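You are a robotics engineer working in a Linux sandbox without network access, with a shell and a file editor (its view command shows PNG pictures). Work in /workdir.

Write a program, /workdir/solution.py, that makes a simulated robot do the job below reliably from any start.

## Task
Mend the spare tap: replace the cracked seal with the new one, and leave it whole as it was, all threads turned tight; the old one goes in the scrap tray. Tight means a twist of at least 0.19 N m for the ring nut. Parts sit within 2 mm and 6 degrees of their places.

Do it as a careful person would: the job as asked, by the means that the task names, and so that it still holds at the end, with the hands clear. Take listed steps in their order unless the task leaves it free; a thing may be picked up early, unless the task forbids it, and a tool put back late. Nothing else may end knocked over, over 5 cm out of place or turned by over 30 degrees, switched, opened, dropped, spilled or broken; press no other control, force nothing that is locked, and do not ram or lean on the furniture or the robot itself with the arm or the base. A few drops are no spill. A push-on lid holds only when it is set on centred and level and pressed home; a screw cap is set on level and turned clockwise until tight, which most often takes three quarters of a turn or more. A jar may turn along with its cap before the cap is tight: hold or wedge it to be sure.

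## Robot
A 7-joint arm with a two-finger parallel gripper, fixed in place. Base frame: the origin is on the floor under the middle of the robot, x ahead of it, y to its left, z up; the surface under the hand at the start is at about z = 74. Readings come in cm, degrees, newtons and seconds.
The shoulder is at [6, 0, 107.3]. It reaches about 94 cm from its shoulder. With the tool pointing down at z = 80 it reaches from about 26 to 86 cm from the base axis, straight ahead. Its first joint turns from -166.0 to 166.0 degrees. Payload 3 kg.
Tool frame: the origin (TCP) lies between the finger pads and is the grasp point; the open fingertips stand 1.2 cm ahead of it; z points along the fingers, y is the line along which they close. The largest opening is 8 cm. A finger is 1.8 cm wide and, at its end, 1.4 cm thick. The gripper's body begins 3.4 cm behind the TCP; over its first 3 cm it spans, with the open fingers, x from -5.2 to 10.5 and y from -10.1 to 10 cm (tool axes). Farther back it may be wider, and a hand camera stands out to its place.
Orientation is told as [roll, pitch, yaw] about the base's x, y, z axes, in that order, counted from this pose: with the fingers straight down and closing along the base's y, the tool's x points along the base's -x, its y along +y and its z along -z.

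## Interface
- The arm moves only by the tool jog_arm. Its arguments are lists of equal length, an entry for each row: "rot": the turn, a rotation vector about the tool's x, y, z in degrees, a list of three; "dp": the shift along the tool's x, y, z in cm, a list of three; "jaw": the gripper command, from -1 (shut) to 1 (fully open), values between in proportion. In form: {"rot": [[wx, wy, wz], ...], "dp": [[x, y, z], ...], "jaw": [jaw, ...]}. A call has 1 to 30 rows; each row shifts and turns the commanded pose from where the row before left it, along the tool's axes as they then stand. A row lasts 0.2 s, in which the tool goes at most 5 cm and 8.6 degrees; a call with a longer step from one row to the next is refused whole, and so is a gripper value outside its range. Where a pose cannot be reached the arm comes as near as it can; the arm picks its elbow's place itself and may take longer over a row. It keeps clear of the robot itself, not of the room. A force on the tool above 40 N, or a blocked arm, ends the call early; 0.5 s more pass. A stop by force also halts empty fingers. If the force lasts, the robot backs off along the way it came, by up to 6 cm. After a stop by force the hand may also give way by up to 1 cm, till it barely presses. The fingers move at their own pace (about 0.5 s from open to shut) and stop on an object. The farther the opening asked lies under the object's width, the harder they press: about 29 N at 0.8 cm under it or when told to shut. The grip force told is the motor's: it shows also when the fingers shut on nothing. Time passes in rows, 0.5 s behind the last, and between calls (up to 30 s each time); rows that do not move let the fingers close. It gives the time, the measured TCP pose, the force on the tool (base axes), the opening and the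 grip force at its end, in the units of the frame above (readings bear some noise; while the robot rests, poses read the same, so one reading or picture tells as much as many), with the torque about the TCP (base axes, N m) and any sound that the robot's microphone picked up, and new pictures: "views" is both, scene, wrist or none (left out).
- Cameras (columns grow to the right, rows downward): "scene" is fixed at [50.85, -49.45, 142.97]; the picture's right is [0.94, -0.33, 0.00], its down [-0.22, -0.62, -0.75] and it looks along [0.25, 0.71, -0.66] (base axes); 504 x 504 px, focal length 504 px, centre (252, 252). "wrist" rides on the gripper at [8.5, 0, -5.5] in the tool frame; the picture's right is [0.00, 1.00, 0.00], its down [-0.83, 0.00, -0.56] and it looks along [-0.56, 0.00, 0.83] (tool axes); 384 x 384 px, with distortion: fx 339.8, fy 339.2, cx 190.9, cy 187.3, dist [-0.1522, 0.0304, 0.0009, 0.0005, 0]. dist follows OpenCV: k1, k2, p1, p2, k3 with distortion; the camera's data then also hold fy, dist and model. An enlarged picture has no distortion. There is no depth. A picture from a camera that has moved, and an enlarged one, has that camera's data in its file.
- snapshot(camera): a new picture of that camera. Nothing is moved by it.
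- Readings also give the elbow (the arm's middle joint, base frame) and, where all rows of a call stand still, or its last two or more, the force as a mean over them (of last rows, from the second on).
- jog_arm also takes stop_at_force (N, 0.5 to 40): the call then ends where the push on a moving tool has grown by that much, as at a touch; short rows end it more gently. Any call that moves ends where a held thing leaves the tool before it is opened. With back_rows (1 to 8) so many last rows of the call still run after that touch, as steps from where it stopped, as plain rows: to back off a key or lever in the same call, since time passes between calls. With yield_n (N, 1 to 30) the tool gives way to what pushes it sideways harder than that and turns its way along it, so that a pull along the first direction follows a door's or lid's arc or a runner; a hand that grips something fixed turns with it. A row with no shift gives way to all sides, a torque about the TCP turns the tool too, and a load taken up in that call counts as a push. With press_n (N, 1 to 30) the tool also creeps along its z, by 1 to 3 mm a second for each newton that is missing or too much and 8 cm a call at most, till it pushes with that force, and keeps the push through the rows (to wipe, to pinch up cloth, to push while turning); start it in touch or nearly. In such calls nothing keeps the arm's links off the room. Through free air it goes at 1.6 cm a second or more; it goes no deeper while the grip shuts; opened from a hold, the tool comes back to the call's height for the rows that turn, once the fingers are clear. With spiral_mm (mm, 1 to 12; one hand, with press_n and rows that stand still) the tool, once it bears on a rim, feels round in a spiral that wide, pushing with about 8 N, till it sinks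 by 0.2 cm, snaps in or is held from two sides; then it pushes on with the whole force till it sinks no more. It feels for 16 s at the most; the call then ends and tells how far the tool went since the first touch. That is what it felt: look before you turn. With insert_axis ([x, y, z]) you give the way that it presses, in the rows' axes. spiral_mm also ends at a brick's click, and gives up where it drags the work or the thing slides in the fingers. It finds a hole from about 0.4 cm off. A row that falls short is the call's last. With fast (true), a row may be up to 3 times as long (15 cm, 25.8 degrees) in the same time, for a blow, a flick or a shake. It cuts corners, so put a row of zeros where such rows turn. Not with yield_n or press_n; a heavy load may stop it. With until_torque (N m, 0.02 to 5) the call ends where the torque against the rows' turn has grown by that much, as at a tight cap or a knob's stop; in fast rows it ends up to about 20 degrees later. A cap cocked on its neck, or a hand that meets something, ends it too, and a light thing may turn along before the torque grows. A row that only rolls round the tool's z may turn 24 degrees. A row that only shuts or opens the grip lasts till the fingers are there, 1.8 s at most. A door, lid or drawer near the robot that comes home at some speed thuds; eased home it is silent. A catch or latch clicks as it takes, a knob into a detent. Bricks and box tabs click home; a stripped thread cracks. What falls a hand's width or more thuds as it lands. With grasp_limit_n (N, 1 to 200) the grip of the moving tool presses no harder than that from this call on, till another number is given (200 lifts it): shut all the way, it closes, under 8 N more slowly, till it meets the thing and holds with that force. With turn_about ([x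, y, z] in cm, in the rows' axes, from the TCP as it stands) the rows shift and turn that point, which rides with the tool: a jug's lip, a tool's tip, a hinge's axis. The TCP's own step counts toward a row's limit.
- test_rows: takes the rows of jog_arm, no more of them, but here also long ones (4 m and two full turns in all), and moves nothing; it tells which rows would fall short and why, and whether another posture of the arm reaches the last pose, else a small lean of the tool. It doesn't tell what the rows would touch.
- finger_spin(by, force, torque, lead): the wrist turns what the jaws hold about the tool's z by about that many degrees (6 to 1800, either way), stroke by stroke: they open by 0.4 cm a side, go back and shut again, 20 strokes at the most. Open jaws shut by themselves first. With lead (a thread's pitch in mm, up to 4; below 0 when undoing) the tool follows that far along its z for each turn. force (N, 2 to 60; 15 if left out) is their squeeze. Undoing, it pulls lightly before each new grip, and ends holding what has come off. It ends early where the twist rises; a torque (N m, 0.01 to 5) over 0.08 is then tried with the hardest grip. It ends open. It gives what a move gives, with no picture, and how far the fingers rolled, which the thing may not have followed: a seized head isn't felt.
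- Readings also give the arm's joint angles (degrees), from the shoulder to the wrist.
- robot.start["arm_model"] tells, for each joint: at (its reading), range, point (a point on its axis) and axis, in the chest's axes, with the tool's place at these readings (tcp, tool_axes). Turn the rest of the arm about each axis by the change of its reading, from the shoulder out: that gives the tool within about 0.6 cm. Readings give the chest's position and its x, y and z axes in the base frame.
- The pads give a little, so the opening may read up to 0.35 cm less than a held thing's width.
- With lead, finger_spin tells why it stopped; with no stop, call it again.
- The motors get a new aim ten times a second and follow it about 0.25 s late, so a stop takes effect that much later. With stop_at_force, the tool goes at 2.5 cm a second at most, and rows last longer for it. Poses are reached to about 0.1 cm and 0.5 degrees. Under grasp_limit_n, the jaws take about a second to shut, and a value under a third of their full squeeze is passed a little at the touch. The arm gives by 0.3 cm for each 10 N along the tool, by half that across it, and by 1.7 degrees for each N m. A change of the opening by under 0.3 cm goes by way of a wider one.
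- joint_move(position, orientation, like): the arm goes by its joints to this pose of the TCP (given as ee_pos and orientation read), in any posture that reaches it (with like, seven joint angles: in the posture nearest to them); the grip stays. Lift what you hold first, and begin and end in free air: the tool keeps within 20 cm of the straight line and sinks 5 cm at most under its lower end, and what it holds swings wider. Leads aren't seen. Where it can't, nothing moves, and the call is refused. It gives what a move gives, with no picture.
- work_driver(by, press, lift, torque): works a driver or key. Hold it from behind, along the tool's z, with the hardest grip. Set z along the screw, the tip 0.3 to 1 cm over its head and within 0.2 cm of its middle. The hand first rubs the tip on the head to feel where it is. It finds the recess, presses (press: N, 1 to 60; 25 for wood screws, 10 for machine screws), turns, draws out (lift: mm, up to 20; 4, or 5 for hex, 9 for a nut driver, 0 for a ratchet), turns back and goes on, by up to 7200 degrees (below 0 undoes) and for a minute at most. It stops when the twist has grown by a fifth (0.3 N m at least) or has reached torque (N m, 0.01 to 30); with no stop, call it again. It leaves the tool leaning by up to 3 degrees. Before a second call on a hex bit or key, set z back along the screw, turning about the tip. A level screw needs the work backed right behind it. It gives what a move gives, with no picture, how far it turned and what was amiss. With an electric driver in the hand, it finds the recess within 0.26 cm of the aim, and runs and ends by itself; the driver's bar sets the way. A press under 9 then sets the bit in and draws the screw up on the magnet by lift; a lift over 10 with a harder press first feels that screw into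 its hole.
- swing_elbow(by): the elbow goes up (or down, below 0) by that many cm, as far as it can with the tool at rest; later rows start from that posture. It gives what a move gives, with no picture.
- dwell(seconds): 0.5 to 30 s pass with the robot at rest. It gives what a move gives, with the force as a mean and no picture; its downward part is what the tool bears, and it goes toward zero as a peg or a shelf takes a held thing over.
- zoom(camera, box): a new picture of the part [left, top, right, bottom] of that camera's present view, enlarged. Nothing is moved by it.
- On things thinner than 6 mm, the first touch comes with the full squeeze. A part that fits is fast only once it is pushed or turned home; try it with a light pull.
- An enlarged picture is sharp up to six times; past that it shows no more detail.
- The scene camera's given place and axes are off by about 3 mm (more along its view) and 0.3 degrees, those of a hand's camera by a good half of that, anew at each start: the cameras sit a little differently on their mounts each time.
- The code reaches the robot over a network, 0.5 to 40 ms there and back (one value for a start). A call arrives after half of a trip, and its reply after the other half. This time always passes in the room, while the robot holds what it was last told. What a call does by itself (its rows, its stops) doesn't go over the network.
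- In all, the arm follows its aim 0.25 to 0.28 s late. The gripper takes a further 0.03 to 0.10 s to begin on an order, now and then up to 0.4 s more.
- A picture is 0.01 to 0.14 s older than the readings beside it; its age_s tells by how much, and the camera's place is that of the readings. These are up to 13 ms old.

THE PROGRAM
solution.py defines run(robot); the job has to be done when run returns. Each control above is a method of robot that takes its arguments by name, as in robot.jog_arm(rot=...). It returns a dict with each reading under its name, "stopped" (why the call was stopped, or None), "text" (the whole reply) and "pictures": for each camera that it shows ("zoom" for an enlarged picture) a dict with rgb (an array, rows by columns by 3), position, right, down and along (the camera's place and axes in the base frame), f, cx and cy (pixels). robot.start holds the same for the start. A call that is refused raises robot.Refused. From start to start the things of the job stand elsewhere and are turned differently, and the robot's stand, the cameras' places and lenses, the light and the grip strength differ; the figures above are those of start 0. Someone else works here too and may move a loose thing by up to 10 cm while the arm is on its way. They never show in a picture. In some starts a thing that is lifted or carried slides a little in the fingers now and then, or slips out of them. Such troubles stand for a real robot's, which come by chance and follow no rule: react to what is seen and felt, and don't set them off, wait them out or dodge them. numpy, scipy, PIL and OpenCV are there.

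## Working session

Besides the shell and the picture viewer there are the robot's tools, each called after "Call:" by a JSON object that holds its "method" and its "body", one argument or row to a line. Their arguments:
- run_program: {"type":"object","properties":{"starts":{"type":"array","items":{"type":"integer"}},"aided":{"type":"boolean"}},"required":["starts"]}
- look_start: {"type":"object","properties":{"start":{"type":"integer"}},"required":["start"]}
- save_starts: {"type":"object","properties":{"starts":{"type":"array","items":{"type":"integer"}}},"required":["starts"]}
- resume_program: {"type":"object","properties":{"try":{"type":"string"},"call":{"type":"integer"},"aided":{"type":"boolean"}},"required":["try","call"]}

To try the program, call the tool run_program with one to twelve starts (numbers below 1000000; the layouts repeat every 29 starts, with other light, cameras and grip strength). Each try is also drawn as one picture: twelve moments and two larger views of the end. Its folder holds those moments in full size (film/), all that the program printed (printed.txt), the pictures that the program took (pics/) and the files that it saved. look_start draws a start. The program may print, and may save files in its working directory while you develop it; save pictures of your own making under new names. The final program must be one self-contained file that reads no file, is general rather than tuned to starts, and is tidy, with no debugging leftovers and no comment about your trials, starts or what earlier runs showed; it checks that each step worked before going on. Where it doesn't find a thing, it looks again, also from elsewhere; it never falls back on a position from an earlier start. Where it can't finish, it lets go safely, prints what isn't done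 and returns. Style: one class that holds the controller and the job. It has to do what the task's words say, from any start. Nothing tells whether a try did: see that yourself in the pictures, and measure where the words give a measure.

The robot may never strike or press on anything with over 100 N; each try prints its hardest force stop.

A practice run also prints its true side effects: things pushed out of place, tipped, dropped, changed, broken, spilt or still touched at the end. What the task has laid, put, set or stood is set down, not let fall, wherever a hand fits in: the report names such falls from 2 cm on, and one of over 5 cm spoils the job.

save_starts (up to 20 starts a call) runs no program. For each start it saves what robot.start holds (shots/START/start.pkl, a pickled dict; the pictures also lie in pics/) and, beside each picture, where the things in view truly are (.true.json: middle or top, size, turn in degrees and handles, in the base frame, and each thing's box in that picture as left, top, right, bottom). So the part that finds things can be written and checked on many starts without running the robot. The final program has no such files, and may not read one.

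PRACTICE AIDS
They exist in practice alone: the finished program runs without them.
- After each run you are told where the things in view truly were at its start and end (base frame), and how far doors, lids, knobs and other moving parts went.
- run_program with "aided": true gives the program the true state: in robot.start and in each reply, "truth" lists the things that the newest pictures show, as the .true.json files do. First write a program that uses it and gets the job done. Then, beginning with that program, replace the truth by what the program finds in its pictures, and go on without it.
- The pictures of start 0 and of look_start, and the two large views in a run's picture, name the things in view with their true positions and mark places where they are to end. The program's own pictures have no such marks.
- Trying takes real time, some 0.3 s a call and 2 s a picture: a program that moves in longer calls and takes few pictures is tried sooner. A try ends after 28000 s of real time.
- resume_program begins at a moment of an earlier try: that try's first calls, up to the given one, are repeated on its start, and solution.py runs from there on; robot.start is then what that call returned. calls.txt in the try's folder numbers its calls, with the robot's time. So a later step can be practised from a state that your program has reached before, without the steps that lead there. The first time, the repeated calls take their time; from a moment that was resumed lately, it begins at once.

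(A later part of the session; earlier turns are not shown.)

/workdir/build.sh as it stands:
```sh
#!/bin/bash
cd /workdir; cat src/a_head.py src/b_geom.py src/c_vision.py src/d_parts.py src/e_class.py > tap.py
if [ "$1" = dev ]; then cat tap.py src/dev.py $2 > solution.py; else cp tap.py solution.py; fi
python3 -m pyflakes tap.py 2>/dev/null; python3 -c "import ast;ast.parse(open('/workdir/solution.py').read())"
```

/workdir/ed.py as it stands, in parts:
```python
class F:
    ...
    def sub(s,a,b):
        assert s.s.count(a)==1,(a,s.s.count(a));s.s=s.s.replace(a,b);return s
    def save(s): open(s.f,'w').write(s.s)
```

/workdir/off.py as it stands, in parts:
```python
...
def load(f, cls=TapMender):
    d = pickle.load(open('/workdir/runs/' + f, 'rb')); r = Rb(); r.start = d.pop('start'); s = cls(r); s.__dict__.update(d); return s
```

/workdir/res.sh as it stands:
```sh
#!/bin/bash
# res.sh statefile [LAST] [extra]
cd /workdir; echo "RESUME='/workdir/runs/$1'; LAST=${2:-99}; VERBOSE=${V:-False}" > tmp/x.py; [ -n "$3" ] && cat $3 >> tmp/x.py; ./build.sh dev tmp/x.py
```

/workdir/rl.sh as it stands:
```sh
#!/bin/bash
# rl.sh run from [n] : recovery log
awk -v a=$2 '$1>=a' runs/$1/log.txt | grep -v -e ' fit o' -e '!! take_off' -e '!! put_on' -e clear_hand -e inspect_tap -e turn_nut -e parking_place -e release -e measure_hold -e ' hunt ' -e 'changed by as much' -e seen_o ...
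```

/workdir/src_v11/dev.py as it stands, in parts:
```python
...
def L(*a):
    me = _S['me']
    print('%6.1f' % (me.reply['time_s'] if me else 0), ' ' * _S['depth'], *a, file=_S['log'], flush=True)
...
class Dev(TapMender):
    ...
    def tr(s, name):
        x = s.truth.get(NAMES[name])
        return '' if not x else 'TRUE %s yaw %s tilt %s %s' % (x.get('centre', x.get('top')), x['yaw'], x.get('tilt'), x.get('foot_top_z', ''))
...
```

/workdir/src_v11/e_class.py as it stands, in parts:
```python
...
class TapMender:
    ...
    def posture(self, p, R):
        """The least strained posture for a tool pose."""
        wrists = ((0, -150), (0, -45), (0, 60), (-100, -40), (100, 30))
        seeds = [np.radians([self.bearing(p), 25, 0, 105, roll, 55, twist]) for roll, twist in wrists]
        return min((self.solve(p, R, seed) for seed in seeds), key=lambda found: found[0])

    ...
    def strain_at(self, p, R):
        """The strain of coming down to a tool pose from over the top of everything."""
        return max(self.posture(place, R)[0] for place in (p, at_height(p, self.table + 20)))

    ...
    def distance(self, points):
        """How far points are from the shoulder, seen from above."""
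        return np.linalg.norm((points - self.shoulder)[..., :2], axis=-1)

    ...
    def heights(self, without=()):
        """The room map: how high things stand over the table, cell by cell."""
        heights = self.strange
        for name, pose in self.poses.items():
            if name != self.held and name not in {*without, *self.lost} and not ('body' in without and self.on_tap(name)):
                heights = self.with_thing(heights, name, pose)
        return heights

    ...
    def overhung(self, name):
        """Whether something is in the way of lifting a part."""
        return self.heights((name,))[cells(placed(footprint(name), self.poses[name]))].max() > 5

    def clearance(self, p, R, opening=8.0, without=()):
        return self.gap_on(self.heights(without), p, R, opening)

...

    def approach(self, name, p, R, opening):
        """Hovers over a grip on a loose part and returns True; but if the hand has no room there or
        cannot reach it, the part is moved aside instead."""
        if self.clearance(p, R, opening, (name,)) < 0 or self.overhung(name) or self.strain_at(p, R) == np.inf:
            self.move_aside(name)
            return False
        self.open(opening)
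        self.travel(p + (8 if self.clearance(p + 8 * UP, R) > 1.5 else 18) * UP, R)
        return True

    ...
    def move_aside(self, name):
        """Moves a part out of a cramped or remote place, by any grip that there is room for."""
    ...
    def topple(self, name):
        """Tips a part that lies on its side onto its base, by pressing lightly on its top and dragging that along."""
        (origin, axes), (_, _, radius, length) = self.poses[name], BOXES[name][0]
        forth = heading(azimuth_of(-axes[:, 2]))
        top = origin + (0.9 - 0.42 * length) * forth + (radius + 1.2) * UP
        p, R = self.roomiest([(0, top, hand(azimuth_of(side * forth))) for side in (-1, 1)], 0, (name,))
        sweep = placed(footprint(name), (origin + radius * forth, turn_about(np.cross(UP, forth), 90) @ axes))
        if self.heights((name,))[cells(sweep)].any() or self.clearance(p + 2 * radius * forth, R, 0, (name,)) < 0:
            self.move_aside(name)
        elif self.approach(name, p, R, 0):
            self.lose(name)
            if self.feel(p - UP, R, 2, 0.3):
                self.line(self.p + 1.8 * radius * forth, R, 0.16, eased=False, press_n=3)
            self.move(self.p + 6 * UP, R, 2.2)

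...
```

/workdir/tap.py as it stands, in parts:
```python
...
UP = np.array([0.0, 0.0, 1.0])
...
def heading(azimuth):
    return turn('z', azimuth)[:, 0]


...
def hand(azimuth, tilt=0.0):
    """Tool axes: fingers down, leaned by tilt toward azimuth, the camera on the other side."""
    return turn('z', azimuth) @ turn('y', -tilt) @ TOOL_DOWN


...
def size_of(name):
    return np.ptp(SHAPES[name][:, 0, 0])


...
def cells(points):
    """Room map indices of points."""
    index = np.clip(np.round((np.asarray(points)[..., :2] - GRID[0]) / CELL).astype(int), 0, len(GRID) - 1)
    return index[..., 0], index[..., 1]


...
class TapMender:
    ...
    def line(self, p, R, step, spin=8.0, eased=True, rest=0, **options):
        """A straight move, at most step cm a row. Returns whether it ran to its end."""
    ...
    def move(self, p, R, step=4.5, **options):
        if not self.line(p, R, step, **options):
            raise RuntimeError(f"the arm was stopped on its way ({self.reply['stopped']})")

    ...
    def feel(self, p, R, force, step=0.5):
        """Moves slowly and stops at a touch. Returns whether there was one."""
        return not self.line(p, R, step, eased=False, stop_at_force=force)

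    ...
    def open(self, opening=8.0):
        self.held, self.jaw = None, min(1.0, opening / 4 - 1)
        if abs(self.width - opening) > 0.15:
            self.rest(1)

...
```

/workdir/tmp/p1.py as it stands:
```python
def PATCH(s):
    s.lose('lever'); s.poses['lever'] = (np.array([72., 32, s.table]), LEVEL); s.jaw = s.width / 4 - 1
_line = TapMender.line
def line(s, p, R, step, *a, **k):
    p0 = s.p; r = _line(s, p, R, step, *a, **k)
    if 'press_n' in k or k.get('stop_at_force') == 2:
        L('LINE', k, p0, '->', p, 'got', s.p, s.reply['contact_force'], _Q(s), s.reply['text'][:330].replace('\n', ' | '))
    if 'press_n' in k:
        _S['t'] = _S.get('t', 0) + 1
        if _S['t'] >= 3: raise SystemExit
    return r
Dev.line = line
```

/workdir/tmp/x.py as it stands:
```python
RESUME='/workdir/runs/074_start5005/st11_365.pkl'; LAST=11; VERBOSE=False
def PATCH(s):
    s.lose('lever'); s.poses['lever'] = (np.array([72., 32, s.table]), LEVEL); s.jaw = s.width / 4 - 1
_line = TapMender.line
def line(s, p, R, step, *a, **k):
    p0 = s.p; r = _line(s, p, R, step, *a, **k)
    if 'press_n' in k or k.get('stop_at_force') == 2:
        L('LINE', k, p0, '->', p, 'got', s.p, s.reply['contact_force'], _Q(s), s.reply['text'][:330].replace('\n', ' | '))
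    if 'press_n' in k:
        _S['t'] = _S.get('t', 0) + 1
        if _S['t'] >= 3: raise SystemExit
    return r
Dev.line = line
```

Call:
{"method": "resume_program", "body": {
  "try": "073_start5005",
  "call": 406,
  "aided": true
}}

```text
start 5005: the program ran to its end; ended at 709 s after 48 calls; force stops 0; side effects: mt lever is still touched; picture: runs/075_start5005/film.png
truly, at the start (base frame, cm): tap body middle [76.2, 13.5, 82.2], turned -76.0 degrees; new seal middle [54.6, 12.1, 74.5], turned 113.0 degrees; tap spout middle [70.2, 12.0, 82.7], turned -76.0 degrees; glide ring middle [76.1, 13.5, 85.0], turned -76.0 degrees; cover ring middle [76.2, 13.5, 87.9], turned -76.0 degrees; tap lever middle [73.5, 12.8, 90.0], turned -76.0 degrees; ring nut middle [76.2, 13.5, 86.4], turned -76.0 degrees; cracked seal middle [76.2, 13.5, 79.0], turned -76.0 degrees; scrap top [70.8, -8.0, 74.4], turned -74.0 degrees
truly, at the end (base frame, cm): tap body middle [76.2, 13.5, 82.2], turned -75.0 degrees; new seal middle [76.2, 13.5, 79.0], turned 127.0 degrees; tap spout middle [70.2, 12.1, 82.7], turned -77.0 degrees; glide ring middle [76.2, 13.5, 85.0], turned -79.0 degrees; cover ring middle [76.1, 13.5, 87.9], turned -75.0 degrees; tap lever middle [75.3, 42.6, 75.8], turned -164.0 degrees; ring nut middle [76.2, 13.5, 86.4], turned -77.0 degrees; cracked seal middle [70.2, -7.4, 74.9], turned -92.0 degrees; scrap top [70.8, -8.0, 74.4], turned -74.0 degrees; leaflet middle [100.0, 14.6, 87.3], turned -94.0 degrees
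```

```bash
cd /workdir; grep -v " fit o" runs/075_start5005/log.txt | sed -E 's/  +/ /g' | cut -c1-520
```

```text
 614.1 new_things v1 [[74.2, 42.3, 74.0], [85.5, 55.5, 74.0], [100.9, 46.5, 74.0]] 
 621.0 match lever [2, 3] 0.25/0 0.24/180 0.27/90 0.45/90 o002
 621.0 examine lever [74.15 42.3 74. ] True [74.72 39.35 75.92] az 67.6 lean 90 TRUE [74.5, 42.5, 75.5] yaw -120.0 tilt 89 [72.8, 78.3] [5.7s]
 621.0 hunt lever [74.72 39.35 75.92] az 67.6 TRUE [74.5, 42.5, 75.5] yaw -120.0 tilt 89 [72.8, 78.3] [5.9s]
 638.4 STOP [74.44 39.5 79.12] [-0.3, -0.6, 0.3] [-0.02, 0.0, 0.0] 0.01 stopped in row 30: the force on the tool changed by as much as was ask
 638.4 LINE {'eased': False, 'stop_at_force': 2} [74.58 39.52 86.88] -> [74.46 39.45 78.12] got [74.44 39.5 79.12] [-0.3, -0.6, 0.3] [28, 70, 3, 48, -4, 62, -126] time_s: 638.4 | ee_pos: [74.44, 39.61, 79.13] | orientation: [0.0, -0.1, 157.7] | contact_force: [-0.3, -0.6, 0.3] | torque: [-0.02, 0.0, 0.0] | width: 0.01 | grasp_force: 18.9 | joint angles: [28.4, 69.7, 3.4, 48.3, -3.6, 62.1, -126.5] | elbow: [34.38, 15.87, 110.27] | joints allow a turn about the tool's z of: [260.0, -90.0] | chest position: [-0
 641.8 LINE {'eased': False, 'press_n': 3} [74.44 39.5 79.12] -> [77.77 38.13 79.12] got [76.39 38.57 78.68] [-0.4, 0.5, -0.5] [28, 81, 3, 28, -3, 71, -128] time_s: 641.8 | ee_pos: [76.39, 38.68, 78.69] | orientation: [-0.1, 0.0, 157.7] | contact_force: [-0.4, 0.5, -0.5] | torque: [0.01, 0.01, -0.01] | width: 0.01 | grasp_force: 19.2 | joint angles: [27.8, 80.8, 3.3, 28.4, -3.4, 70.8, -128.3] | elbow: [34.55, 15.5, 104.05] | out of reach, approached as far as the arm can: row 14 (row 14: the arm is s
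 643.3 topple lever 
 651.1 new_things v4 [[74.0, 42.8, 74.0]] 
 658.0 match lever [5, 6] 0.24/0 0.24/180 0.28/90 0.45/90 o004
 658.0 examine lever [74. 42.75 74. ] True [75.04 39.58 75.92] az 68.4 lean 90 TRUE [74.8, 42.7, 75.5] yaw -117.0 tilt 89 [72.8, 78.3] [5.4s]
 658.0 hunt lever [75.04 39.58 75.92] az 68.4 TRUE [74.8, 42.7, 75.5] yaw -117.0 tilt 89 [72.8, 78.3] [5.7s]
 673.3 STOP [74.75 39.8 79.1 ] [0.0, -0.3, -0.3] [-0.01, -0.02, 0.0] 0.01 stopped in row 29: the force on the tool changed by as much as was ask
 673.3 LINE {'eased': False, 'stop_at_force': 2} [74.84 39.68 86.89] -> [74.78 39.68 78.12] got [74.75 39.8 79.1 ] [0.0, -0.3, -0.3] [30, 72, 2, 43, -2, 65, -128] time_s: 673.3 | ee_pos: [74.75, 39.91, 79.11] | orientation: [0.4, -0.1, 158.7] | contact_force: [0.0, -0.3, -0.3] | torque: [-0.01, -0.02, 0.0] | width: 0.01 | grasp_force: 19.2 | joint angles: [29.5, 72.3, 1.5, 43.3, -1.8, 64.7, -128.0] | elbow: [34.18, 16.25, 108.84] | joints allow a turn about the tool's z of: [260.0, -80.0] | chest position: [
 675.8 LINE {'eased': False, 'press_n': 3} [74.75 39.8 79.1 ] -> [78.1 38.48 79.1 ] got [75.97 39.18 79.07] [-1.1, -0.1, 2.4] [29, 79, 2, 31, -2, 70, -129] time_s: 675.8 | ee_pos: [75.97, 39.29, 79.08] | orientation: [0.0, -0.1, 158.7] | contact_force: [-1.1, -0.1, 2.4] | torque: [-0.03, 0.03, -0.02] | width: 0.01 | grasp_force: 19.0 | joint angles: [28.8, 78.9, 1.6, 31.2, -1.6, 70.0, -129.0] | elbow: [34.53, 15.85, 105.48] | out of reach, approached as far as the arm can: row 10 (row 10: the arm is
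 677.3 topple lever 
 685.5 new_things v7 [[74.2, 42.5, 74.0]] 
 692.3 match lever [8, 9] 0.23/0 0.23/180 0.28/90 0.46/90 o006
 692.3 examine lever [74.25 42.5 74. ] True [75.22 39.56 75.92] az 70.1 lean 90 TRUE [74.9, 42.7, 75.5] yaw -116.0 tilt 89 [72.8, 78.3] [4.7s]
 692.3 hunt lever [75.22 39.56 75.92] az 70.1 TRUE [74.9, 42.7, 75.5] yaw -116.0 tilt 89 [72.8, 78.3] [5.1s]
 707.0 STOP [75.02 39.58 79.12] [0.1, 0.5, -0.4] [-0.01, 0.01, -0.03] 0.01 stopped in row 30: the force on the tool changed by as much as was ask
 707.0 LINE {'eased': False, 'stop_at_force': 2} [74.95 39.54 87.22] -> [74.96 39.65 78.12] got [75.02 39.58 79.12] [0.1, 0.5, -0.4] [29, 72, 3, 43, -3, 64, -129] time_s: 707.0 | ee_pos: [75.02, 39.69, 79.13] | orientation: [0.0, -0.1, 160.1] | contact_force: [0.1, 0.5, -0.4] | torque: [-0.01, 0.01, -0.03] | width: 0.01 | grasp_force: 19.0 | joint angles: [28.6, 72.4, 3.0, 43.3, -3.1, 64.4, -129.3] | elbow: [34.6, 15.94, 108.88] | joints allow a turn about the tool's z of: [260.0, -80.0] | chest position: [-
 709.4 LINE {'eased': False, 'press_n': 3} [75.02 39.58 79.12] -> [78.41 38.36 79.12] got [76.13 39.01 79.11] [-0.5, 0.3, 3.1] [28, 80, 3, 30, -3, 71, -130] time_s: 709.4 | ee_pos: [76.13, 39.12, 79.12] | orientation: [0.0, -0.1, 160.1] | contact_force: [-0.5, 0.3, 3.1] | torque: [0.0, 0.04, -0.04] | width: 0.01 | grasp_force: 19.8 | joint angles: [28.2, 79.7, 2.9, 29.8, -3.0, 70.6, -130.4] | elbow: [34.37, 15.81, 104.87] | out of reach, approached as far as the arm can: row 9 (row 9: the arm is stre
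```

```bash
cd /workdir; cat > tmp/e.py <<'E'
from ed import F
F('e_class.py').sub('''        if self.heights((name,))[cells(sweep)].any() or self.clearance(p + 2 * radius * forth, R, 0, (name,)) < 0:
            self.move_aside(name)
''', '''        if self.heights((name,))[cells(sweep)].any() or not self.hand_fits(name, p + 2 * radius * forth - UP, R, 0):
            self.move_aside(name)
''').sub('''    def approach(self, name, p, R, opening):
''', '''    def hand_fits(self, name, p, R, opening):
        """Whether the hand has room at a tool pose by a loose part, and the arm reaches it."""
        return self.clearance(p, R, opening, (name,)) >= 0 and self.strain_at(p, R) < np.inf

    def approach(self, name, p, R, opening):
''').sub('''        """Hovers over a grip on a loose part and returns True; but if the hand has no room there or
        cannot reach it, the part is moved aside instead."""
        if self.clearance(p, R, opening, (name,)) < 0 or self.overhung(name) or self.strain_at(p, R) == np.inf:
''', '''        """Hovers over a grip on a loose part and returns True; but if the hand does not fit there,
        the part is moved aside instead."""
        if self.overhung(name) or not self.hand_fits(name, p, R, opening):
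''').save()
E
PYTHONPATH=.:$PYTHONPATH python3 tmp/e.py; ./build.sh; cat > t51.py <<'E'
from off import *
s = load('074_start5005/st11_365.pkl')
R = hand(158)
for x in np.arange(0, 4.1, 0.5):
    p = np.array([74.44, 39.5, 79.12]) + x*heading(-22.4); st, q = s.posture(p, R); print(x, s.distance(p).round(1), st, np.degrees(q).round())
print(np.degrees(s.limits))
E
python3 t51.py; ./res.sh 074_start5005/st11_365.pkl 12 tmp/p1.py
```

```text
0.0 79.0 0.06547909051406513 [  30.   69.   -0.   49.    0.   62. -128.]
0.5 79.3 0.07816484561118031 [  30.   71.   -0.   46.    0.   63. -128.]
1.0 79.6 0.09647277775693157 [  30.   72.   -0.   43.    0.   64. -129.]
1.5 79.9 0.12605640703144966 [  29.   75.   -0.   39.    0.   66. -129.]
2.0 80.3 0.18598456938451408 [  29.   78.   -0.   34.    0.   69. -129.]
2.5 80.6 inf [  29.   81.   -0.   27.    0.   72. -129.]
3.0 80.9 inf [  28.   78.   -0.   33.    0.   69. -130.]
3.5 81.2 inf [  28.   89.   -0.   13.    0.   78. -130.]
4.0 81.5 inf [  28.   81.   -0.   26.    0.   72. -130.]
[[-164.  164.]
 [ -99.   99.]
 [-164.  164.]
 [   6.  174.]
 [-164.  164.]
 [ -33.  179.]
 [-209.  119.]]
```

Call:
{"method": "resume_program", "body": {
  "try": "073_start5005",
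  "call": 406,
  "aided": true
}}

```text
start 5005: the program ran to its end; ended at 771 s after 69 calls; force stops 0; side effects: none; picture: runs/076_start5005/film.png
truly, at the start (base frame, cm): tap body middle [76.2, 13.5, 82.2], turned -76.0 degrees; new seal middle [54.6, 12.1, 74.5], turned 113.0 degrees; tap spout middle [70.2, 12.0, 82.7], turned -76.0 degrees; glide ring middle [76.1, 13.5, 85.0], turned -76.0 degrees; cover ring middle [76.2, 13.5, 87.9], turned -76.0 degrees; tap lever middle [73.5, 12.8, 90.0], turned -76.0 degrees; ring nut middle [76.2, 13.5, 86.4], turned -76.0 degrees; cracked seal middle [76.2, 13.5, 79.0], turned -76.0 degrees; scrap top [70.8, -8.0, 74.4], turned -74.0 degrees
truly, at the end (base frame, cm): tap body middle [76.2, 13.5, 82.2], turned -75.0 degrees; new seal middle [76.2, 13.5, 79.0], turned 127.0 degrees; tap spout middle [70.2, 12.1, 82.7], turned -77.0 degrees; glide ring middle [76.2, 13.5, 85.0], turned -79.0 degrees; cover ring middle [76.1, 13.5, 87.9], turned -75.0 degrees; tap lever middle [67.4, 34.5, 75.5], turned -98.0 degrees; ring nut middle [76.2, 13.5, 86.4], turned -77.0 degrees; cracked seal middle [70.2, -7.4, 74.9], turned -92.0 degrees; scrap top [70.8, -8.0, 74.4], turned -74.0 degrees; leaflet middle [100.0, 14.6, 87.3], turned -94.0 degrees; scrap tray middle [70.8, -8.0, 75.2], turned -74.0 degrees
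```

```bash
cd /workdir; ./rl.sh 076_start5005 0 40
```

```text
 614.1 new_things v1 [[73.5, 42.0, 74.0], [84.9, 55.3, 74.0], [100.4, 46.1, 74.0]] 
 621.0 match lever [2, 3] 0.24/0 0.24/180 0.24/90 0.45/90 o002
 621.0 examine lever [73.5 42. 74. ] True [74.7 39.34 75.92] az 67.8 lean 90 TRUE [74.5, 42.5, 75.5] yaw -120.0 tilt 89 [72.8, 78.3] 
 646.3 seize lever w 2.79 tcp [73.51 39.78 75.89] F [0.3, 0.4, -0.7] q [30, 71, 2, 50, -2, 59, -59] 
 661.0 lay_out [66.85 29.98 79.98] 
 661.0 move_aside lever 
 661.0 topple lever 
 666.1 new_things v4 [[66.8, 33.0, 74.0], [76.8, 56.0, 74.0]] 
 673.0 match lever [5, 6] 0.26/0 0.24/180 0.23/90 0.43/90 o004
 673.0 examine lever [66.75 33. 74. ] True [68.25 30.45 75.92] az 90.2 lean 90 TRUE [66.9, 33.4, 75.5] yaw -96.0 tilt 89 [72.8, 78.3] 
 693.8 LINE {'eased': False, 'stop_at_force': 2} [67.99 30.4 87.17] -> [67.97 30.45 78.12] got [67.95 30.41 79.12] [-0.8, -0.7, 1.2] [26, 46, 0, 92, 0, 42, 26] time_s: 693.8 |
 698.9 LINE {'eased': False, 'press_n': 3} [67.95 30.41 79.12] -> [71.55 30.42 79.12] got [71.61 30.41 77.71] [-0.4, 0.3, -0.4] [25, 54, 0, 81, 0, 46, 25] time_s: 698.9 | ee_p
 700.6 topple lever 
 706.1 new_things v7 [[67.0, 33.5, 74.0]] 
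 712.2 match lever [8, 9] 0.25/0 0.25/180 0.25/90 0.43/90 o006
 712.2 examine lever [67. 33.5 74. ] True [68.28 30.93 75.92] az 88.9 lean 90 TRUE [67.0, 33.8, 75.5] yaw -99.0 tilt 89 [72.8, 78.3] 
 728.5 LINE {'eased': False, 'stop_at_force': 2} [67.96 31.06 87.11] -> [68.01 30.93 78.12] got [68.02 30.96 79.09] [-0.4, -0.1, 0.2] [27, 47, 0, 91, 0, 42, 28] time_s: 728.5 
 733.6 LINE {'eased': False, 'press_n': 3} [68.02 30.96 79.09] -> [71.62 30.89 79.09] got [71.64 30.87 78.25] [0.4, 0.4, 0.1] [26, 54, 0, 80, 0, 46, 26] time_s: 733.6 | ee_pos
 735.1 topple lever 
 739.7 new_things v10 [[67.0, 33.8, 74.0]] 
 745.8 match lever [11, 12] 0.25/0 0.24/180 0.26/90 0.43/90 0.26/1 0.27/170 0.33/103 0.44/91 o008
 745.8 examine lever [67. 33.75 74. ] True [68.41 31.2 75.92] az 86.4 lean 90 TRUE [67.2, 34.2, 75.5] yaw -101.0 tilt 89 [72.8, 78.3] 
 765.8 LINE {'eased': False, 'stop_at_force': 2} [68.4 31.23 87.13] -> [68.14 31.22 78.12] got [67.86 31.05 79.12] [-0.4, -0.7, 2.2] [27, 47, 0, 91, 0, 42, 30] time_s: 765.8 |
 770.9 LINE {'eased': False, 'press_n': 3} [67.86 31.05 79.12] -> [71.45 30.83 79.12] got [71.42 30.8 77.74] [-0.2, -0.6, -0.2] [25, 54, 0, 81, 0, 46, 29] time_s: 770.9 | ee_p
```

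```bash
cd /workdir; awk '$2>680 && $2<702' runs/076_start5005/calls.txt; cat > tmp/p2.py <<'E'
def PATCH(s):
    s.jaw = -1.0
def work(s):
    forth = heading(0.2)
    for i in range(10):
        s.line(s.p + 0.48 * forth, s.R, 0.16, eased=False, press_n=3, views='wrist')
        L(i, s.p, s.reply['contact_force'], s.tr('lever'))
    s.move(s.p + 6 * UP, s.R, 2.2, views='wrist'); L(s.tr('lever'))
Dev.work = work
E
./res.sh 074_start5005/st11_365.pkl 12 tmp/p2.py
```

```text
441 682.4 s jog_arm
442 685.6 s joint_move
443 687.3 s jog_arm
444 693.8 s jog_arm
445 698.9 s jog_arm
446 700.6 s jog_arm
```

Call:
{"method": "resume_program", "body": {
  "try": "076_start5005",
  "call": 444,
  "aided": true
}}

```text
start 5005: the program ran to its end; ended at 709 s after 11 calls; force stops 0; side effects: none; picture: runs/077_start5005/film.png
truly, at the start (base frame, cm): tap body middle [76.2, 13.5, 82.2], turned -76.0 degrees; new seal middle [54.6, 12.1, 74.5], turned 113.0 degrees; tap spout middle [70.2, 12.0, 82.7], turned -76.0 degrees; glide ring middle [76.1, 13.5, 85.0], turned -76.0 degrees; cover ring middle [76.2, 13.5, 87.9], turned -76.0 degrees; tap lever middle [73.5, 12.8, 90.0], turned -76.0 degrees; ring nut middle [76.2, 13.5, 86.4], turned -76.0 degrees; cracked seal middle [76.2, 13.5, 79.0], turned -76.0 degrees; scrap top [70.8, -8.0, 74.4], turned -74.0 degrees
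truly, at the end (base frame, cm): tap body middle [76.2, 13.5, 82.2], turned -75.0 degrees; new seal middle [76.2, 13.5, 79.0], turned 127.0 degrees; tap spout middle [70.2, 12.1, 82.7], turned -77.0 degrees; glide ring middle [76.2, 13.5, 85.0], turned -79.0 degrees; cover ring middle [76.1, 13.5, 87.9], turned -75.0 degrees; tap lever middle [67.0, 33.7, 75.5], turned -98.0 degrees; ring nut middle [76.2, 13.5, 86.4], turned -77.0 degrees; cracked seal middle [70.2, -7.4, 74.9], turned -92.0 degrees; scrap top [70.8, -8.0, 74.4], turned -74.0 degrees; leaflet middle [100.0, 14.6, 87.3], turned -94.0 degrees; scrap tray middle [70.8, -8.0, 75.2], turned -74.0 degrees
```

```bash
cd /workdir; cat runs/077_start5005/log.txt | cut -c1-200; ls runs/077_start5005/pics | grep png; python3 - <<'E'
from PIL import Image, ImageDraw
import glob
fs=sorted(glob.glob('runs/077_start5005/pics/*_wrist.png'))[-12:]
W=Image.new('RGB',(4*320,3*320))
for i,f in enumerate(fs):
    im=Image.open(f).convert('RGB').crop((92,184,292,384)).resize((320,320)); ImageDraw.Draw(im).text((3,3),f.split('/')[-1],fill='yellow'); W.paste(im,(i%4*320,i//4*320))
W.save('tmp/m.png')
E
```

```text
 693.8  STOP [67.95 30.42 79.12] [0.2, -0.2, 0.8] [0.0, 0.01, -0.01] 0.01 stopped in row 30: the force on the tool changed by as much as was ask
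 695.1  0 [68.5  30.47 79.19] [-1.0, 0.2, 3.1] TRUE [67.0, 33.4, 75.6] yaw -123.0 tilt 84 [72.7, 78.5]
 696.5  1 [68.92 30.44 79.2 ] [-0.3, 0.2, 3.5] TRUE [67.2, 33.4, 75.8] yaw -143.0 tilt 78 [72.8, 78.7]
 697.8  2 [69.44 30.46 79.22] [-0.5, -0.5, 4.5] TRUE [67.5, 33.4, 75.9] yaw -154.0 tilt 71 [72.9, 78.9]
 699.1  3 [69.83 30.41 78.88] [-0.5, 0.4, 0.2] TRUE [67.0, 33.7, 75.5] yaw -98.0 tilt 89 [72.8, 78.3]
 700.5  4 [70.37 30.47 78.38] [0.7, 0.4, 0.0] TRUE [67.0, 33.7, 75.5] yaw -98.0 tilt 89 [72.8, 78.3]
 701.8  5 [70.82 30.39 77.82] [-0.1, 0.6, 1.2] TRUE [67.0, 33.7, 75.5] yaw -98.0 tilt 89 [72.8, 78.3]
 703.1  6 [71.27 30.42 77.37] [0.5, 0.2, -0.7] TRUE [67.0, 33.7, 75.5] yaw -98.0 tilt 89 [72.8, 78.3]
 704.5  7 [71.8  30.49 76.9 ] [-0.1, -0.3, -0.9] TRUE [67.0, 33.7, 75.5] yaw -98.0 tilt 89 [72.8, 78.3]
 705.8  8 [72.26 30.49 76.35] [0.0, 0.1, 0.3] TRUE [67.0, 33.7, 75.5] yaw -98.0 tilt 89 [72.8, 78.3]
 707.1  9 [72.72 30.41 75.87] [-0.1, -0.8, 0.3] TRUE [67.0, 33.7, 75.5] yaw -98.0 tilt 89 [72.8, 78.3]
 708.6  TRUE [67.0, 33.7, 75.5] yaw -98.0 tilt 89 [72.8, 78.3]
497_wrist.png
498_wrist.png
499_wrist.png
500_wrist.png
501_wrist.png
502_wrist.png
503_wrist.png
504_wrist.png
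505_wrist.png
506_wrist.png
507_wrist.png
```

View /workdir/tmp/m.png

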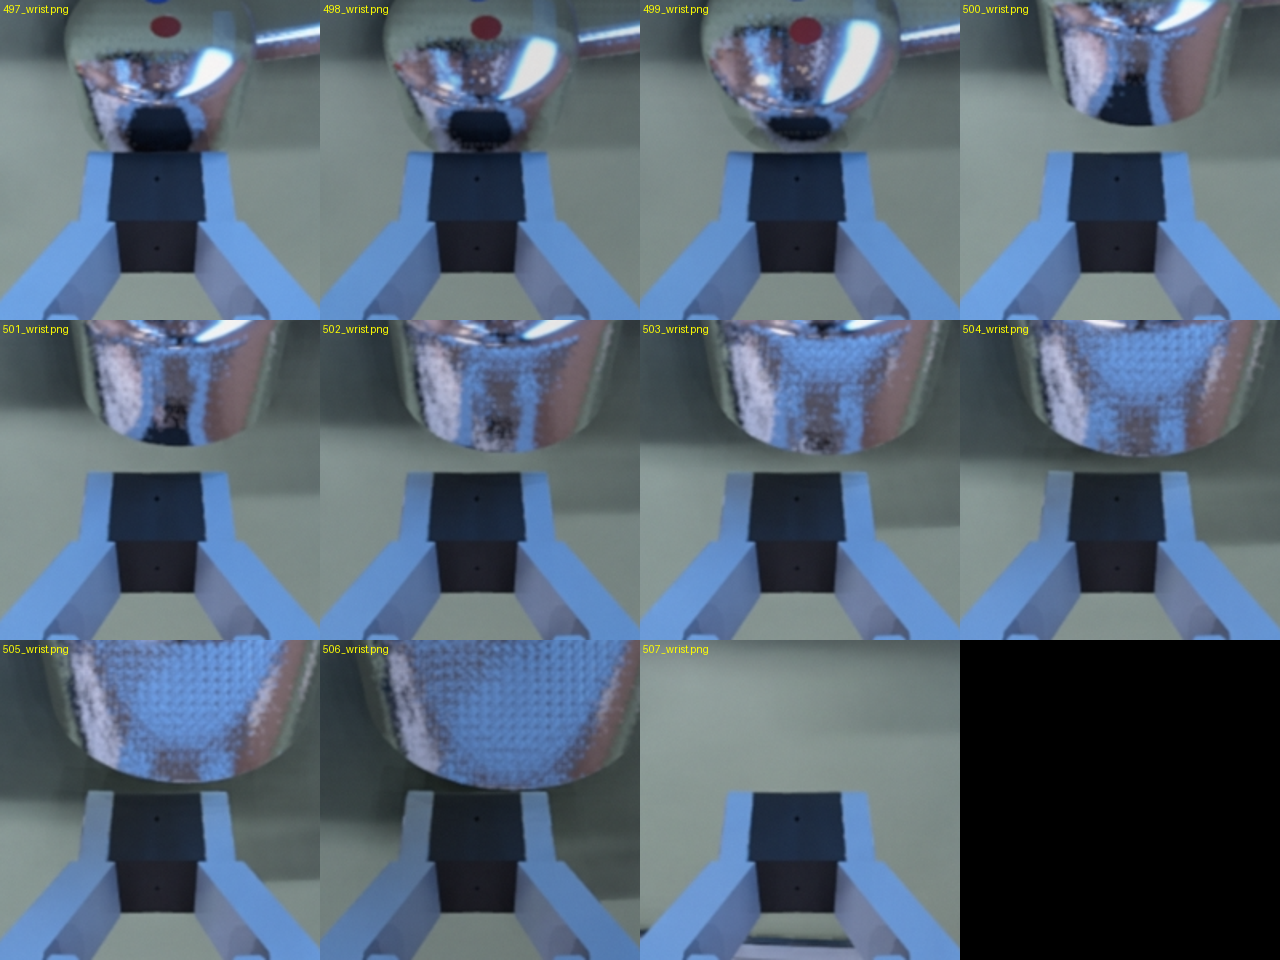

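```bash
cd /workdir; cat > tmp/p2.py <<'E'
def PATCH(s):
    s.jaw = -1.0
BACK, FORCE, STEP, N = 0.5, 3, 0.16, 7
def work(s):
    forth = heading(0.2); p = s.p - BACK * forth
    s.move(s.p + UP, s.R); s.move(p + UP, s.R); s.feel(p - UP, s.R, 2, 0.3)
    for i in range(N):
        s.line(s.p + 0.64 * forth, s.R, STEP, eased=False, press_n=FORCE, views='wrist')
        L(i, s.p, s.reply['contact_force'], s.tr('lever'))
    s.move(s.p + 6 * UP, s.R, 2.2, views='wrist'); L(s.tr('lever'))
Dev.work = work
E
./res.sh 074_start5005/st11_365.pkl 12 tmp/p2.py
```

```text
(no output)
```

Call:
{"method": "resume_program", "body": {
  "try": "076_start5005",
  "call": 444,
  "aided": true
}}

```text
start 5005: the program ran to its end; ended at 710 s after 11 calls; force stops 0; side effects: none; picture: runs/078_start5005/film.png
truly, at the start (base frame, cm): tap body middle [76.2, 13.5, 82.2], turned -76.0 degrees; new seal middle [54.6, 12.1, 74.5], turned 113.0 degrees; tap spout middle [70.2, 12.0, 82.7], turned -76.0 degrees; glide ring middle [76.1, 13.5, 85.0], turned -76.0 degrees; cover ring middle [76.2, 13.5, 87.9], turned -76.0 degrees; tap lever middle [73.5, 12.8, 90.0], turned -76.0 degrees; ring nut middle [76.2, 13.5, 86.4], turned -76.0 degrees; cracked seal middle [76.2, 13.5, 79.0], turned -76.0 degrees; scrap top [70.8, -8.0, 74.4], turned -74.0 degrees
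truly, at the end (base frame, cm): tap body middle [76.2, 13.5, 82.2], turned -75.0 degrees; new seal middle [76.2, 13.5, 79.0], turned 127.0 degrees; tap spout middle [70.2, 12.1, 82.7], turned -77.0 degrees; glide ring middle [76.2, 13.5, 85.0], turned -79.0 degrees; cover ring middle [76.1, 13.5, 87.9], turned -75.0 degrees; tap lever middle [71.4, 33.4, 75.5], turned -95.0 degrees; ring nut middle [76.2, 13.5, 86.4], turned -77.0 degrees; cracked seal middle [70.2, -7.4, 74.9], turned -92.0 degrees; scrap top [70.8, -8.0, 74.4], turned -74.0 degrees; leaflet middle [100.0, 14.6, 87.3], turned -94.0 degrees; scrap tray middle [70.8, -8.0, 75.2], turned -74.0 degrees
```

```bash
cd /workdir; cat runs/078_start5005/log.txt | cut -c1-200; sed -i 's/^BACK.*/BACK, FORCE, STEP, N = 1.3, 3, 0.16, 8/' tmp/p2.py; ./res.sh 074_start5005/st11_365.pkl 12 tmp/p2.py
```

```text
 693.8  STOP [67.95 30.42 79.12] [0.2, -0.2, 0.8] [0.0, 0.01, -0.01] 0.01 stopped in row 30: the force on the tool changed by as much as was ask
 697.1  STOP [67.41 30.45 79.12] [-0.1, -0.2, 1.2] [-0.03, -0.02, 0.0] 0.01 stopped in row 5: the force on the tool changed by as much as was aske
 698.6  0 [68.11 30.47 79.11] [-1.1, 0.7, 2.9] TRUE [67.5, 33.4, 75.5] yaw -96.0 tilt 89 [72.8, 78.3]
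 700.2  1 [68.71 30.44 79.11] [-1.0, 0.7, 4.8] TRUE [68.2, 33.4, 75.5] yaw -96.0 tilt 89 [72.8, 78.3]
 701.7  2 [69.35 30.45 79.13] [-1.3, 0.3, 4.2] TRUE [68.7, 33.4, 75.5] yaw -96.0 tilt 89 [72.8, 78.3]
 703.3  3 [70.09 30.37 79.12] [-0.6, 0.4, 2.9] TRUE [69.5, 33.3, 75.5] yaw -95.0 tilt 89 [72.8, 78.3]
 704.9  4 [70.71 30.37 79.14] [-1.3, -0.4, 3.8] TRUE [70.1, 33.4, 75.6] yaw -98.0 tilt 89 [72.9, 78.2]
 706.4  5 [71.37 30.45 79.12] [-1.1, -0.6, 3.3] TRUE [70.8, 33.4, 75.5] yaw -95.0 tilt 89 [72.8, 78.3]
 707.9  6 [72.04 30.41 79.12] [-0.6, 0.6, 2.9] TRUE [71.4, 33.4, 75.5] yaw -96.0 tilt 89 [72.8, 78.3]
 710.2  TRUE [71.4, 33.4, 75.5] yaw -95.0 tilt 89 [72.8, 78.3]
```

Call:
{"method": "resume_program", "body": {
  "try": "076_start5005",
  "call": 444,
  "aided": true
}}

```text
start 5005: the program ran to its end; ended at 711 s after 12 calls; force stops 0; side effects: none; picture: runs/079_start5005/film.png
truly, at the start (base frame, cm): tap body middle [76.2, 13.5, 82.2], turned -76.0 degrees; new seal middle [54.6, 12.1, 74.5], turned 113.0 degrees; tap spout middle [70.2, 12.0, 82.7], turned -76.0 degrees; glide ring middle [76.1, 13.5, 85.0], turned -76.0 degrees; cover ring middle [76.2, 13.5, 87.9], turned -76.0 degrees; tap lever middle [73.5, 12.8, 90.0], turned -76.0 degrees; ring nut middle [76.2, 13.5, 86.4], turned -76.0 degrees; cracked seal middle [76.2, 13.5, 79.0], turned -76.0 degrees; scrap top [70.8, -8.0, 74.4], turned -74.0 degrees
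truly, at the end (base frame, cm): tap body middle [76.2, 13.5, 82.2], turned -75.0 degrees; new seal middle [76.2, 13.5, 79.0], turned 127.0 degrees; tap spout middle [70.2, 12.1, 82.7], turned -77.0 degrees; glide ring middle [76.2, 13.5, 85.0], turned -79.0 degrees; cover ring middle [76.1, 13.5, 87.9], turned -75.0 degrees; tap lever middle [72.1, 33.4, 75.5], turned -95.0 degrees; ring nut middle [76.2, 13.5, 86.4], turned -77.0 degrees; cracked seal middle [70.2, -7.4, 74.9], turned -92.0 degrees; scrap top [70.8, -8.0, 74.4], turned -74.0 degrees; leaflet middle [100.0, 14.6, 87.3], turned -94.0 degrees; scrap tray middle [70.8, -8.0, 75.2], turned -74.0 degrees
```

```bash
cd /workdir; cat runs/079_start5005/log.txt | cut -c1-200
```

```text
 693.8  STOP [67.95 30.42 79.12] [0.2, -0.2, 0.8] [0.0, 0.01, -0.01] 0.01 stopped in row 30: the force on the tool changed by as much as was ask
 697.5  STOP [66.64 30.43 79.15] [-0.5, -0.2, 1.3] [-0.03, -0.02, 0.0] 0.01 stopped in row 5: the force on the tool changed by as much as was aske
 699.1  0 [67.37 30.41 79.15] [-1.4, 1.4, 3.6] TRUE [67.6, 33.4, 75.5] yaw -96.0 tilt 89 [72.8, 78.3]
 700.6  1 [67.97 30.45 79.15] [0.4, 0.9, 3.4] TRUE [68.2, 33.4, 75.5] yaw -96.0 tilt 89 [72.8, 78.3]
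 702.1  2 [68.6  30.41 79.17] [-0.7, 0.4, 3.3] TRUE [68.8, 33.4, 75.5] yaw -97.0 tilt 89 [72.8, 78.2]
 703.7  3 [69.23 30.42 79.16] [-0.8, 1.5, 2.8] TRUE [69.4, 33.4, 75.5] yaw -96.0 tilt 89 [72.8, 78.3]
 705.2  4 [69.93 30.43 79.17] [-0.6, -0.3, 2.2] TRUE [70.1, 33.4, 75.5] yaw -96.0 tilt 89 [72.8, 78.3]
 706.7  5 [70.54 30.41 79.16] [-1.8, -0.6, 4.0] TRUE [70.8, 33.4, 75.5] yaw -96.0 tilt 89 [72.8, 78.3]
 708.3  6 [71.21 30.39 79.16] [-0.6, 0.7, 3.2] TRUE [71.4, 33.4, 75.6] yaw -97.0 tilt 89 [72.9, 78.2]
 709.8  7 [71.83 30.43 79.15] [-2.0, -0.2, 3.2] TRUE [72.1, 33.4, 75.5] yaw -95.0 tilt 89 [72.8, 78.3]
 711.3  TRUE [72.1, 33.4, 75.5] yaw -95.0 tilt 89 [72.8, 78.3]
```

```bash
cd /workdir; cat > tmp/p2.py <<'E'
def PATCH(s):
    s.jaw = -1.0
BACK, FORCE, STEP, N = 0.0, 8, 0.16, 12
def work(s):
    forth = heading(0.2); p = s.p - BACK * forth
    s.line(s.p, s.R, STEP, eased=False, rest=4, press_n=FORCE)
    for i in range(N):
        s.line(s.p + 0.31 * forth, s.R, STEP, eased=False, press_n=FORCE, views='wrist')
        L(i, s.p, s.reply['contact_force'], s.tr('lever'))
        if s.p[2] < 77: break
    s.move(s.p + 6 * UP, s.R, 2.2, views='wrist'); L(s.tr('lever'))
Dev.work = work
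E
./res.sh 074_start5005/st11_365.pkl 12 tmp/p2.py; grep -n -A22 "^def hand_points" src/b_geom.py; grep -n -A8 "^def hand_depth" src/*.py; sed -n '/^def rolling/,$p' src/d_parts.py | head -50
```

```text
src/d_parts.py:194:def hand_depth(R, opening):
src/d_parts.py-195-    """How far the hand reaches below the TCP."""
src/d_parts.py-196-    return -min(hand_points(opening) @ R[2])
src/d_parts.py-197-
src/d_parts.py-198-
src/d_parts.py-199-def corners_of(name, pose, margin=0.0):
src/d_parts.py-200-    """The corners of each of a thing's boxes."""
src/d_parts.py-201-    return [placed(list(product((start - margin, end + margin), (-half - margin, half + margin), (0, top))), pose)
src/d_parts.py-202-            for start, end, half, top in BOXES[name]]
def rolling(name, pose, axis, angle):
    """The poses that a part goes through as it is tipped over its lowest edge on a floor at height 0."""
    hull, (origin, axes), poses = SHAPES[name][:, 0], pose, []
    count = int(np.ceil(max(angle, 0) / 8))
    for _ in range(count + 1):
        origin = at_height(origin, -min(hull @ axes[2]))
        poses.append((origin, axes))
        edge, step = min(placed(hull, (origin, axes)), key=lambda point: point[2]), turn_about(axis, angle / max(count, 1))
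        origin, axes = edge + step @ (origin - edge), step @ axes
    return poses


def unhidden(edges, view, pose, tap):
    """Those edge samples of a part that the bare core of the tap does not hide."""
    points = edges[:, 0] @ pose[1].T + pose[0]
    rays = view['origin'] - points
    path = points - tap + np.linspace(0.3, 13, 60)[:, None, None] * rays / rays[:, 2:]
    radius = np.select([path[..., 2] < z for z in (12.8, 14, STEM_TOP)], (1.95, 1.08, 0.6))
    return edges[np.all(np.linalg.norm(path[..., :2], axis=-1) >= radius, axis=0)]


def hand_points(opening):
    """Points on the skin of the fingers, gripper body, camera and wrist, in the tool frame."""
    half = opening / 2
    points = [(x, side * y, z) for x in (-0.9, 0.9) for side in (-1, 1)
              for y, z in ((half, 1.2), (half + 1.4, 1.2), (half + 1.6, -0.6), (half + 2.6, -2.5))]
    points += [(side * x, y, z) for side in (-1, 1) for y in np.linspace(-10, 10, 11) for x, z in ((1.7, -3.3), (3, -9))]
    points += [(x, y, z) for y in (-1.6, 1.6)
               for x, z in ((-2.9, -4.5), (-5.2, -4.5), (-5.2, -8.4), (5, -7.5), (7.5, -6.2), (9.3, -4.9), (11, -7.1))]
    points += [(r * np.cos(a), r * np.sin(a), z) for r, z in ((5, -13), (6, -18), (7, -24))
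               for a in np.arange(8) * np.pi / 4]
    return np.array(points, float)


def inside_hand(points):
    """Whether any of some points of the tool frame lie in the gripper's body or in what is mounted on it."""
    x, y, z = np.transpose(points)
    return np.any((z < -3) & (abs(x) < 2.2) | (z < -4.2) & (abs(y) < 2.2) & (x > -5.7))


def hand_depth(R, opening):
    """How far the hand reaches below the TCP."""
    return -min(hand_points(opening) @ R[2])


def corners_of(name, pose, margin=0.0):
    """The corners of each of a thing's boxes."""
    return [placed(list(product((start - margin, end + margin), (-half - margin, half + margin), (0, top))), pose)
            for start, end, half, top in BOXES[name]]
```

Call:
{"method": "resume_program", "body": {
  "try": "076_start5005",
  "call": 444,
  "aided": true
}}

```text
start 5005: the program ran to its end; ended at 708 s after 14 calls; force stops 0; side effects: none; picture: runs/080_start5005/film.png
truly, at the start (base frame, cm): tap body middle [76.2, 13.5, 82.2], turned -76.0 degrees; new seal middle [54.6, 12.1, 74.5], turned 113.0 degrees; tap spout middle [70.2, 12.0, 82.7], turned -76.0 degrees; glide ring middle [76.1, 13.5, 85.0], turned -76.0 degrees; cover ring middle [76.2, 13.5, 87.9], turned -76.0 degrees; tap lever middle [73.5, 12.8, 90.0], turned -76.0 degrees; ring nut middle [76.2, 13.5, 86.4], turned -76.0 degrees; cracked seal middle [76.2, 13.5, 79.0], turned -76.0 degrees; scrap top [70.8, -8.0, 74.4], turned -74.0 degrees
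truly, at the end (base frame, cm): tap body middle [76.2, 13.5, 82.2], turned -75.0 degrees; new seal middle [76.2, 13.5, 79.0], turned 127.0 degrees; tap spout middle [70.2, 12.1, 82.7], turned -77.0 degrees; glide ring middle [76.2, 13.5, 85.0], turned -79.0 degrees; cover ring middle [76.1, 13.5, 87.9], turned -75.0 degrees; tap lever middle [68.3, 33.1, 75.4], turned 173.0 degrees; ring nut middle [76.2, 13.5, 86.4], turned -77.0 degrees; cracked seal middle [70.2, -7.4, 74.9], turned -92.0 degrees; scrap top [70.8, -8.0, 74.4], turned -74.0 degrees; leaflet middle [100.0, 14.6, 87.3], turned -94.0 degrees; scrap tray middle [70.8, -8.0, 75.2], turned -74.0 degrees
```

```bash
cd /workdir; cat runs/080_start5005/log.txt | cut -c1-200
```

```text
 693.8  STOP [67.95 30.42 79.12] [0.2, -0.2, 0.8] [0.0, 0.01, -0.01] 0.01 stopped in row 30: the force on the tool changed by as much as was ask
 696.2  0 [68.3  30.51 79.15] [-2.0, -0.1, 9.1] TRUE [67.0, 33.4, 75.6] yaw -118.0 tilt 85 [72.7, 78.5]
 697.2  1 [68.63 30.46 79.21] [-1.7, -0.9, 8.5] TRUE [67.2, 33.4, 75.7] yaw -135.0 tilt 81 [72.8, 78.6]
 698.1  2 [68.92 30.45 79.22] [-0.4, -1.2, 7.4] TRUE [67.3, 33.4, 75.8] yaw -146.0 tilt 77 [72.8, 78.7]
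 699.0  3 [69.29 30.42 79.22] [0.4, -0.9, 7.7] TRUE [67.5, 33.4, 75.9] yaw -154.0 tilt 72 [72.9, 78.9]
 700.0  4 [69.57 30.42 79.22] [1.1, -1.1, 8.4] TRUE [67.6, 33.4, 76.0] yaw -159.0 tilt 68 [73.0, 78.9]
 700.9  5 [69.86 30.47 79.2 ] [1.3, -0.7, 5.3] TRUE [67.8, 33.4, 76.0] yaw -162.0 tilt 63 [73.0, 79.0]
 701.8  6 [70.2  30.45 79.11] [1.5, -0.5, 6.6] TRUE [67.9, 33.4, 76.1] yaw -165.0 tilt 58 [73.1, 79.0]
 702.8  7 [70.52 30.39 79.  ] [2.2, -0.1, 5.0] TRUE [68.1, 33.4, 76.1] yaw -167.0 tilt 53 [73.2, 79.0]
 703.7  8 [70.67 30.4  78.52] [0.1, -0.8, 0.4] TRUE [68.3, 33.1, 75.4] yaw 173.0 tilt 0 [74.0, 76.8]
 704.6  9 [70.99 30.41 77.76] [0.2, 0.4, -1.0] TRUE [68.3, 33.1, 75.4] yaw 173.0 tilt 0 [74.0, 76.8]
 705.5  10 [71.21 30.43 77.18] [0.0, 0.6, 1.0] TRUE [68.3, 33.1, 75.4] yaw 173.0 tilt 0 [74.0, 76.8]
 706.5  11 [71.6  30.39 76.47] [0.5, 0.8, -0.5] TRUE [68.3, 33.1, 75.4] yaw 173.0 tilt 0 [74.0, 76.8]
 708.0  TRUE [68.3, 33.1, 75.4] yaw 173.0 tilt 0 [74.0, 76.8]
```

```bash
cd /workdir; cat > tmp/e.py <<'E'
from ed import F
F('e_class.py').sub('''R, 0.16, eased=False, press_n=3)''', '''R, 0.13, eased=False, press_n=8 if size_of(name) > 6 else 3)''').sub(
'''by pressing lightly on its top and dragging that along."""''', '''by pressing on its top and dragging that along."""''').save()
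E
PYTHONPATH=.:$PYTHONPATH python3 tmp/e.py; ./res.sh 074_start5005/st11_365.pkl 12 tmp/p1.py; cat tmp/lay3.py
```

```text
_done = set()
_park = TapMender.park
def _lay(s):
    name = s.held
    if name in _done or name not in WHICH or name in s.lost: return _park(s)
    _done.add(name); mode = WHICH[name]
    rng = np.random.default_rng(int(s.robot.start['pictures']['scene']['rgb'].sum()) + len(_done))
    spot, axes = s.parking_place()
    if mode == 'side':
        az = azimuth_of(s.R[:, 0])
        best = []
        for sg in (-1, 1):
            for sw in range(0, 360, 30):
                R = turn('z', sw) @ turn_about(heading(az), sg * (86 if name == "spout" else 68)) @ s.R
                for sp in (spot, spot + 6 * heading(s.bearing(spot) - 90), spot + 6 * heading(s.bearing(spot) + 180)):
                    p = at_height(sp, s.table + hand_depth(R, 8) + 0.3)
                    best.append((min(s.clearance(p, R), 4) - 2 * s.solve(p, R, s.joints)[0] - abs(wrap(sw)) / 100, len(best), p, R))
        _, _, p, R = max(best)
        s.travel(p + 1.5 * UP, turn_about(heading(azimuth_of(R[:, 0])), 0) @ hand(azimuth_of(-R[:, 0]), -16 * (name == 'spout')))
        s.move(p + 0.5 * UP, R, spin=4); s.feel(p, R, 3)
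        s.open(s.width + 3)
    elif mode in ('flip', 'edge'):
        _park(s)
        o, a = s.poses[name]
        s.poses[name] = o + BOXES[name][0][3] * UP, a @ turn('x', 180)
        if mode == 'edge':
            global rolling
            r0 = rolling; rolling = lambda n, p, ax, an: r0(n, p, ax, 0)
        TapMender.turn_over(s, name)
        if mode == 'edge': rolling = r0
        s.lose(name); L('LAID', name, mode); raise RuntimeError('laid')
    elif mode == 'cramped':
        free = distance_from((s.heights() > 0) | ~s.bare); best = []
        for k in range(400):
            sp = s.poses['body'][0] + rng.uniform(8, 16) * heading(rng.uniform(0, 360)); ax = turn('z', rng.uniform(0, 360))
            if free[cells(placed(footprint(name), (sp, ax)))].min() > 0.4:
                p, R = s.tool_for((sp, ax))
                c = s.clearance(p, R, s.width + 0.6)
                if 0.3 < c and s.solve(p, R, s.joints)[0] < 1: best.append((c, k, p, R))
        c, _, p, R = min(best)
        s.travel(p + 18 * UP, R); s.move(p + UP, R); s.feel(p - UP, R, 3, 0.15)
        s.open(s.width + 0.6)
        s.strange = s.strange
    s.held = name; s.grip = 99; L('LAID', name, mode)
    s.check_grip()
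Dev.park = _lay
```

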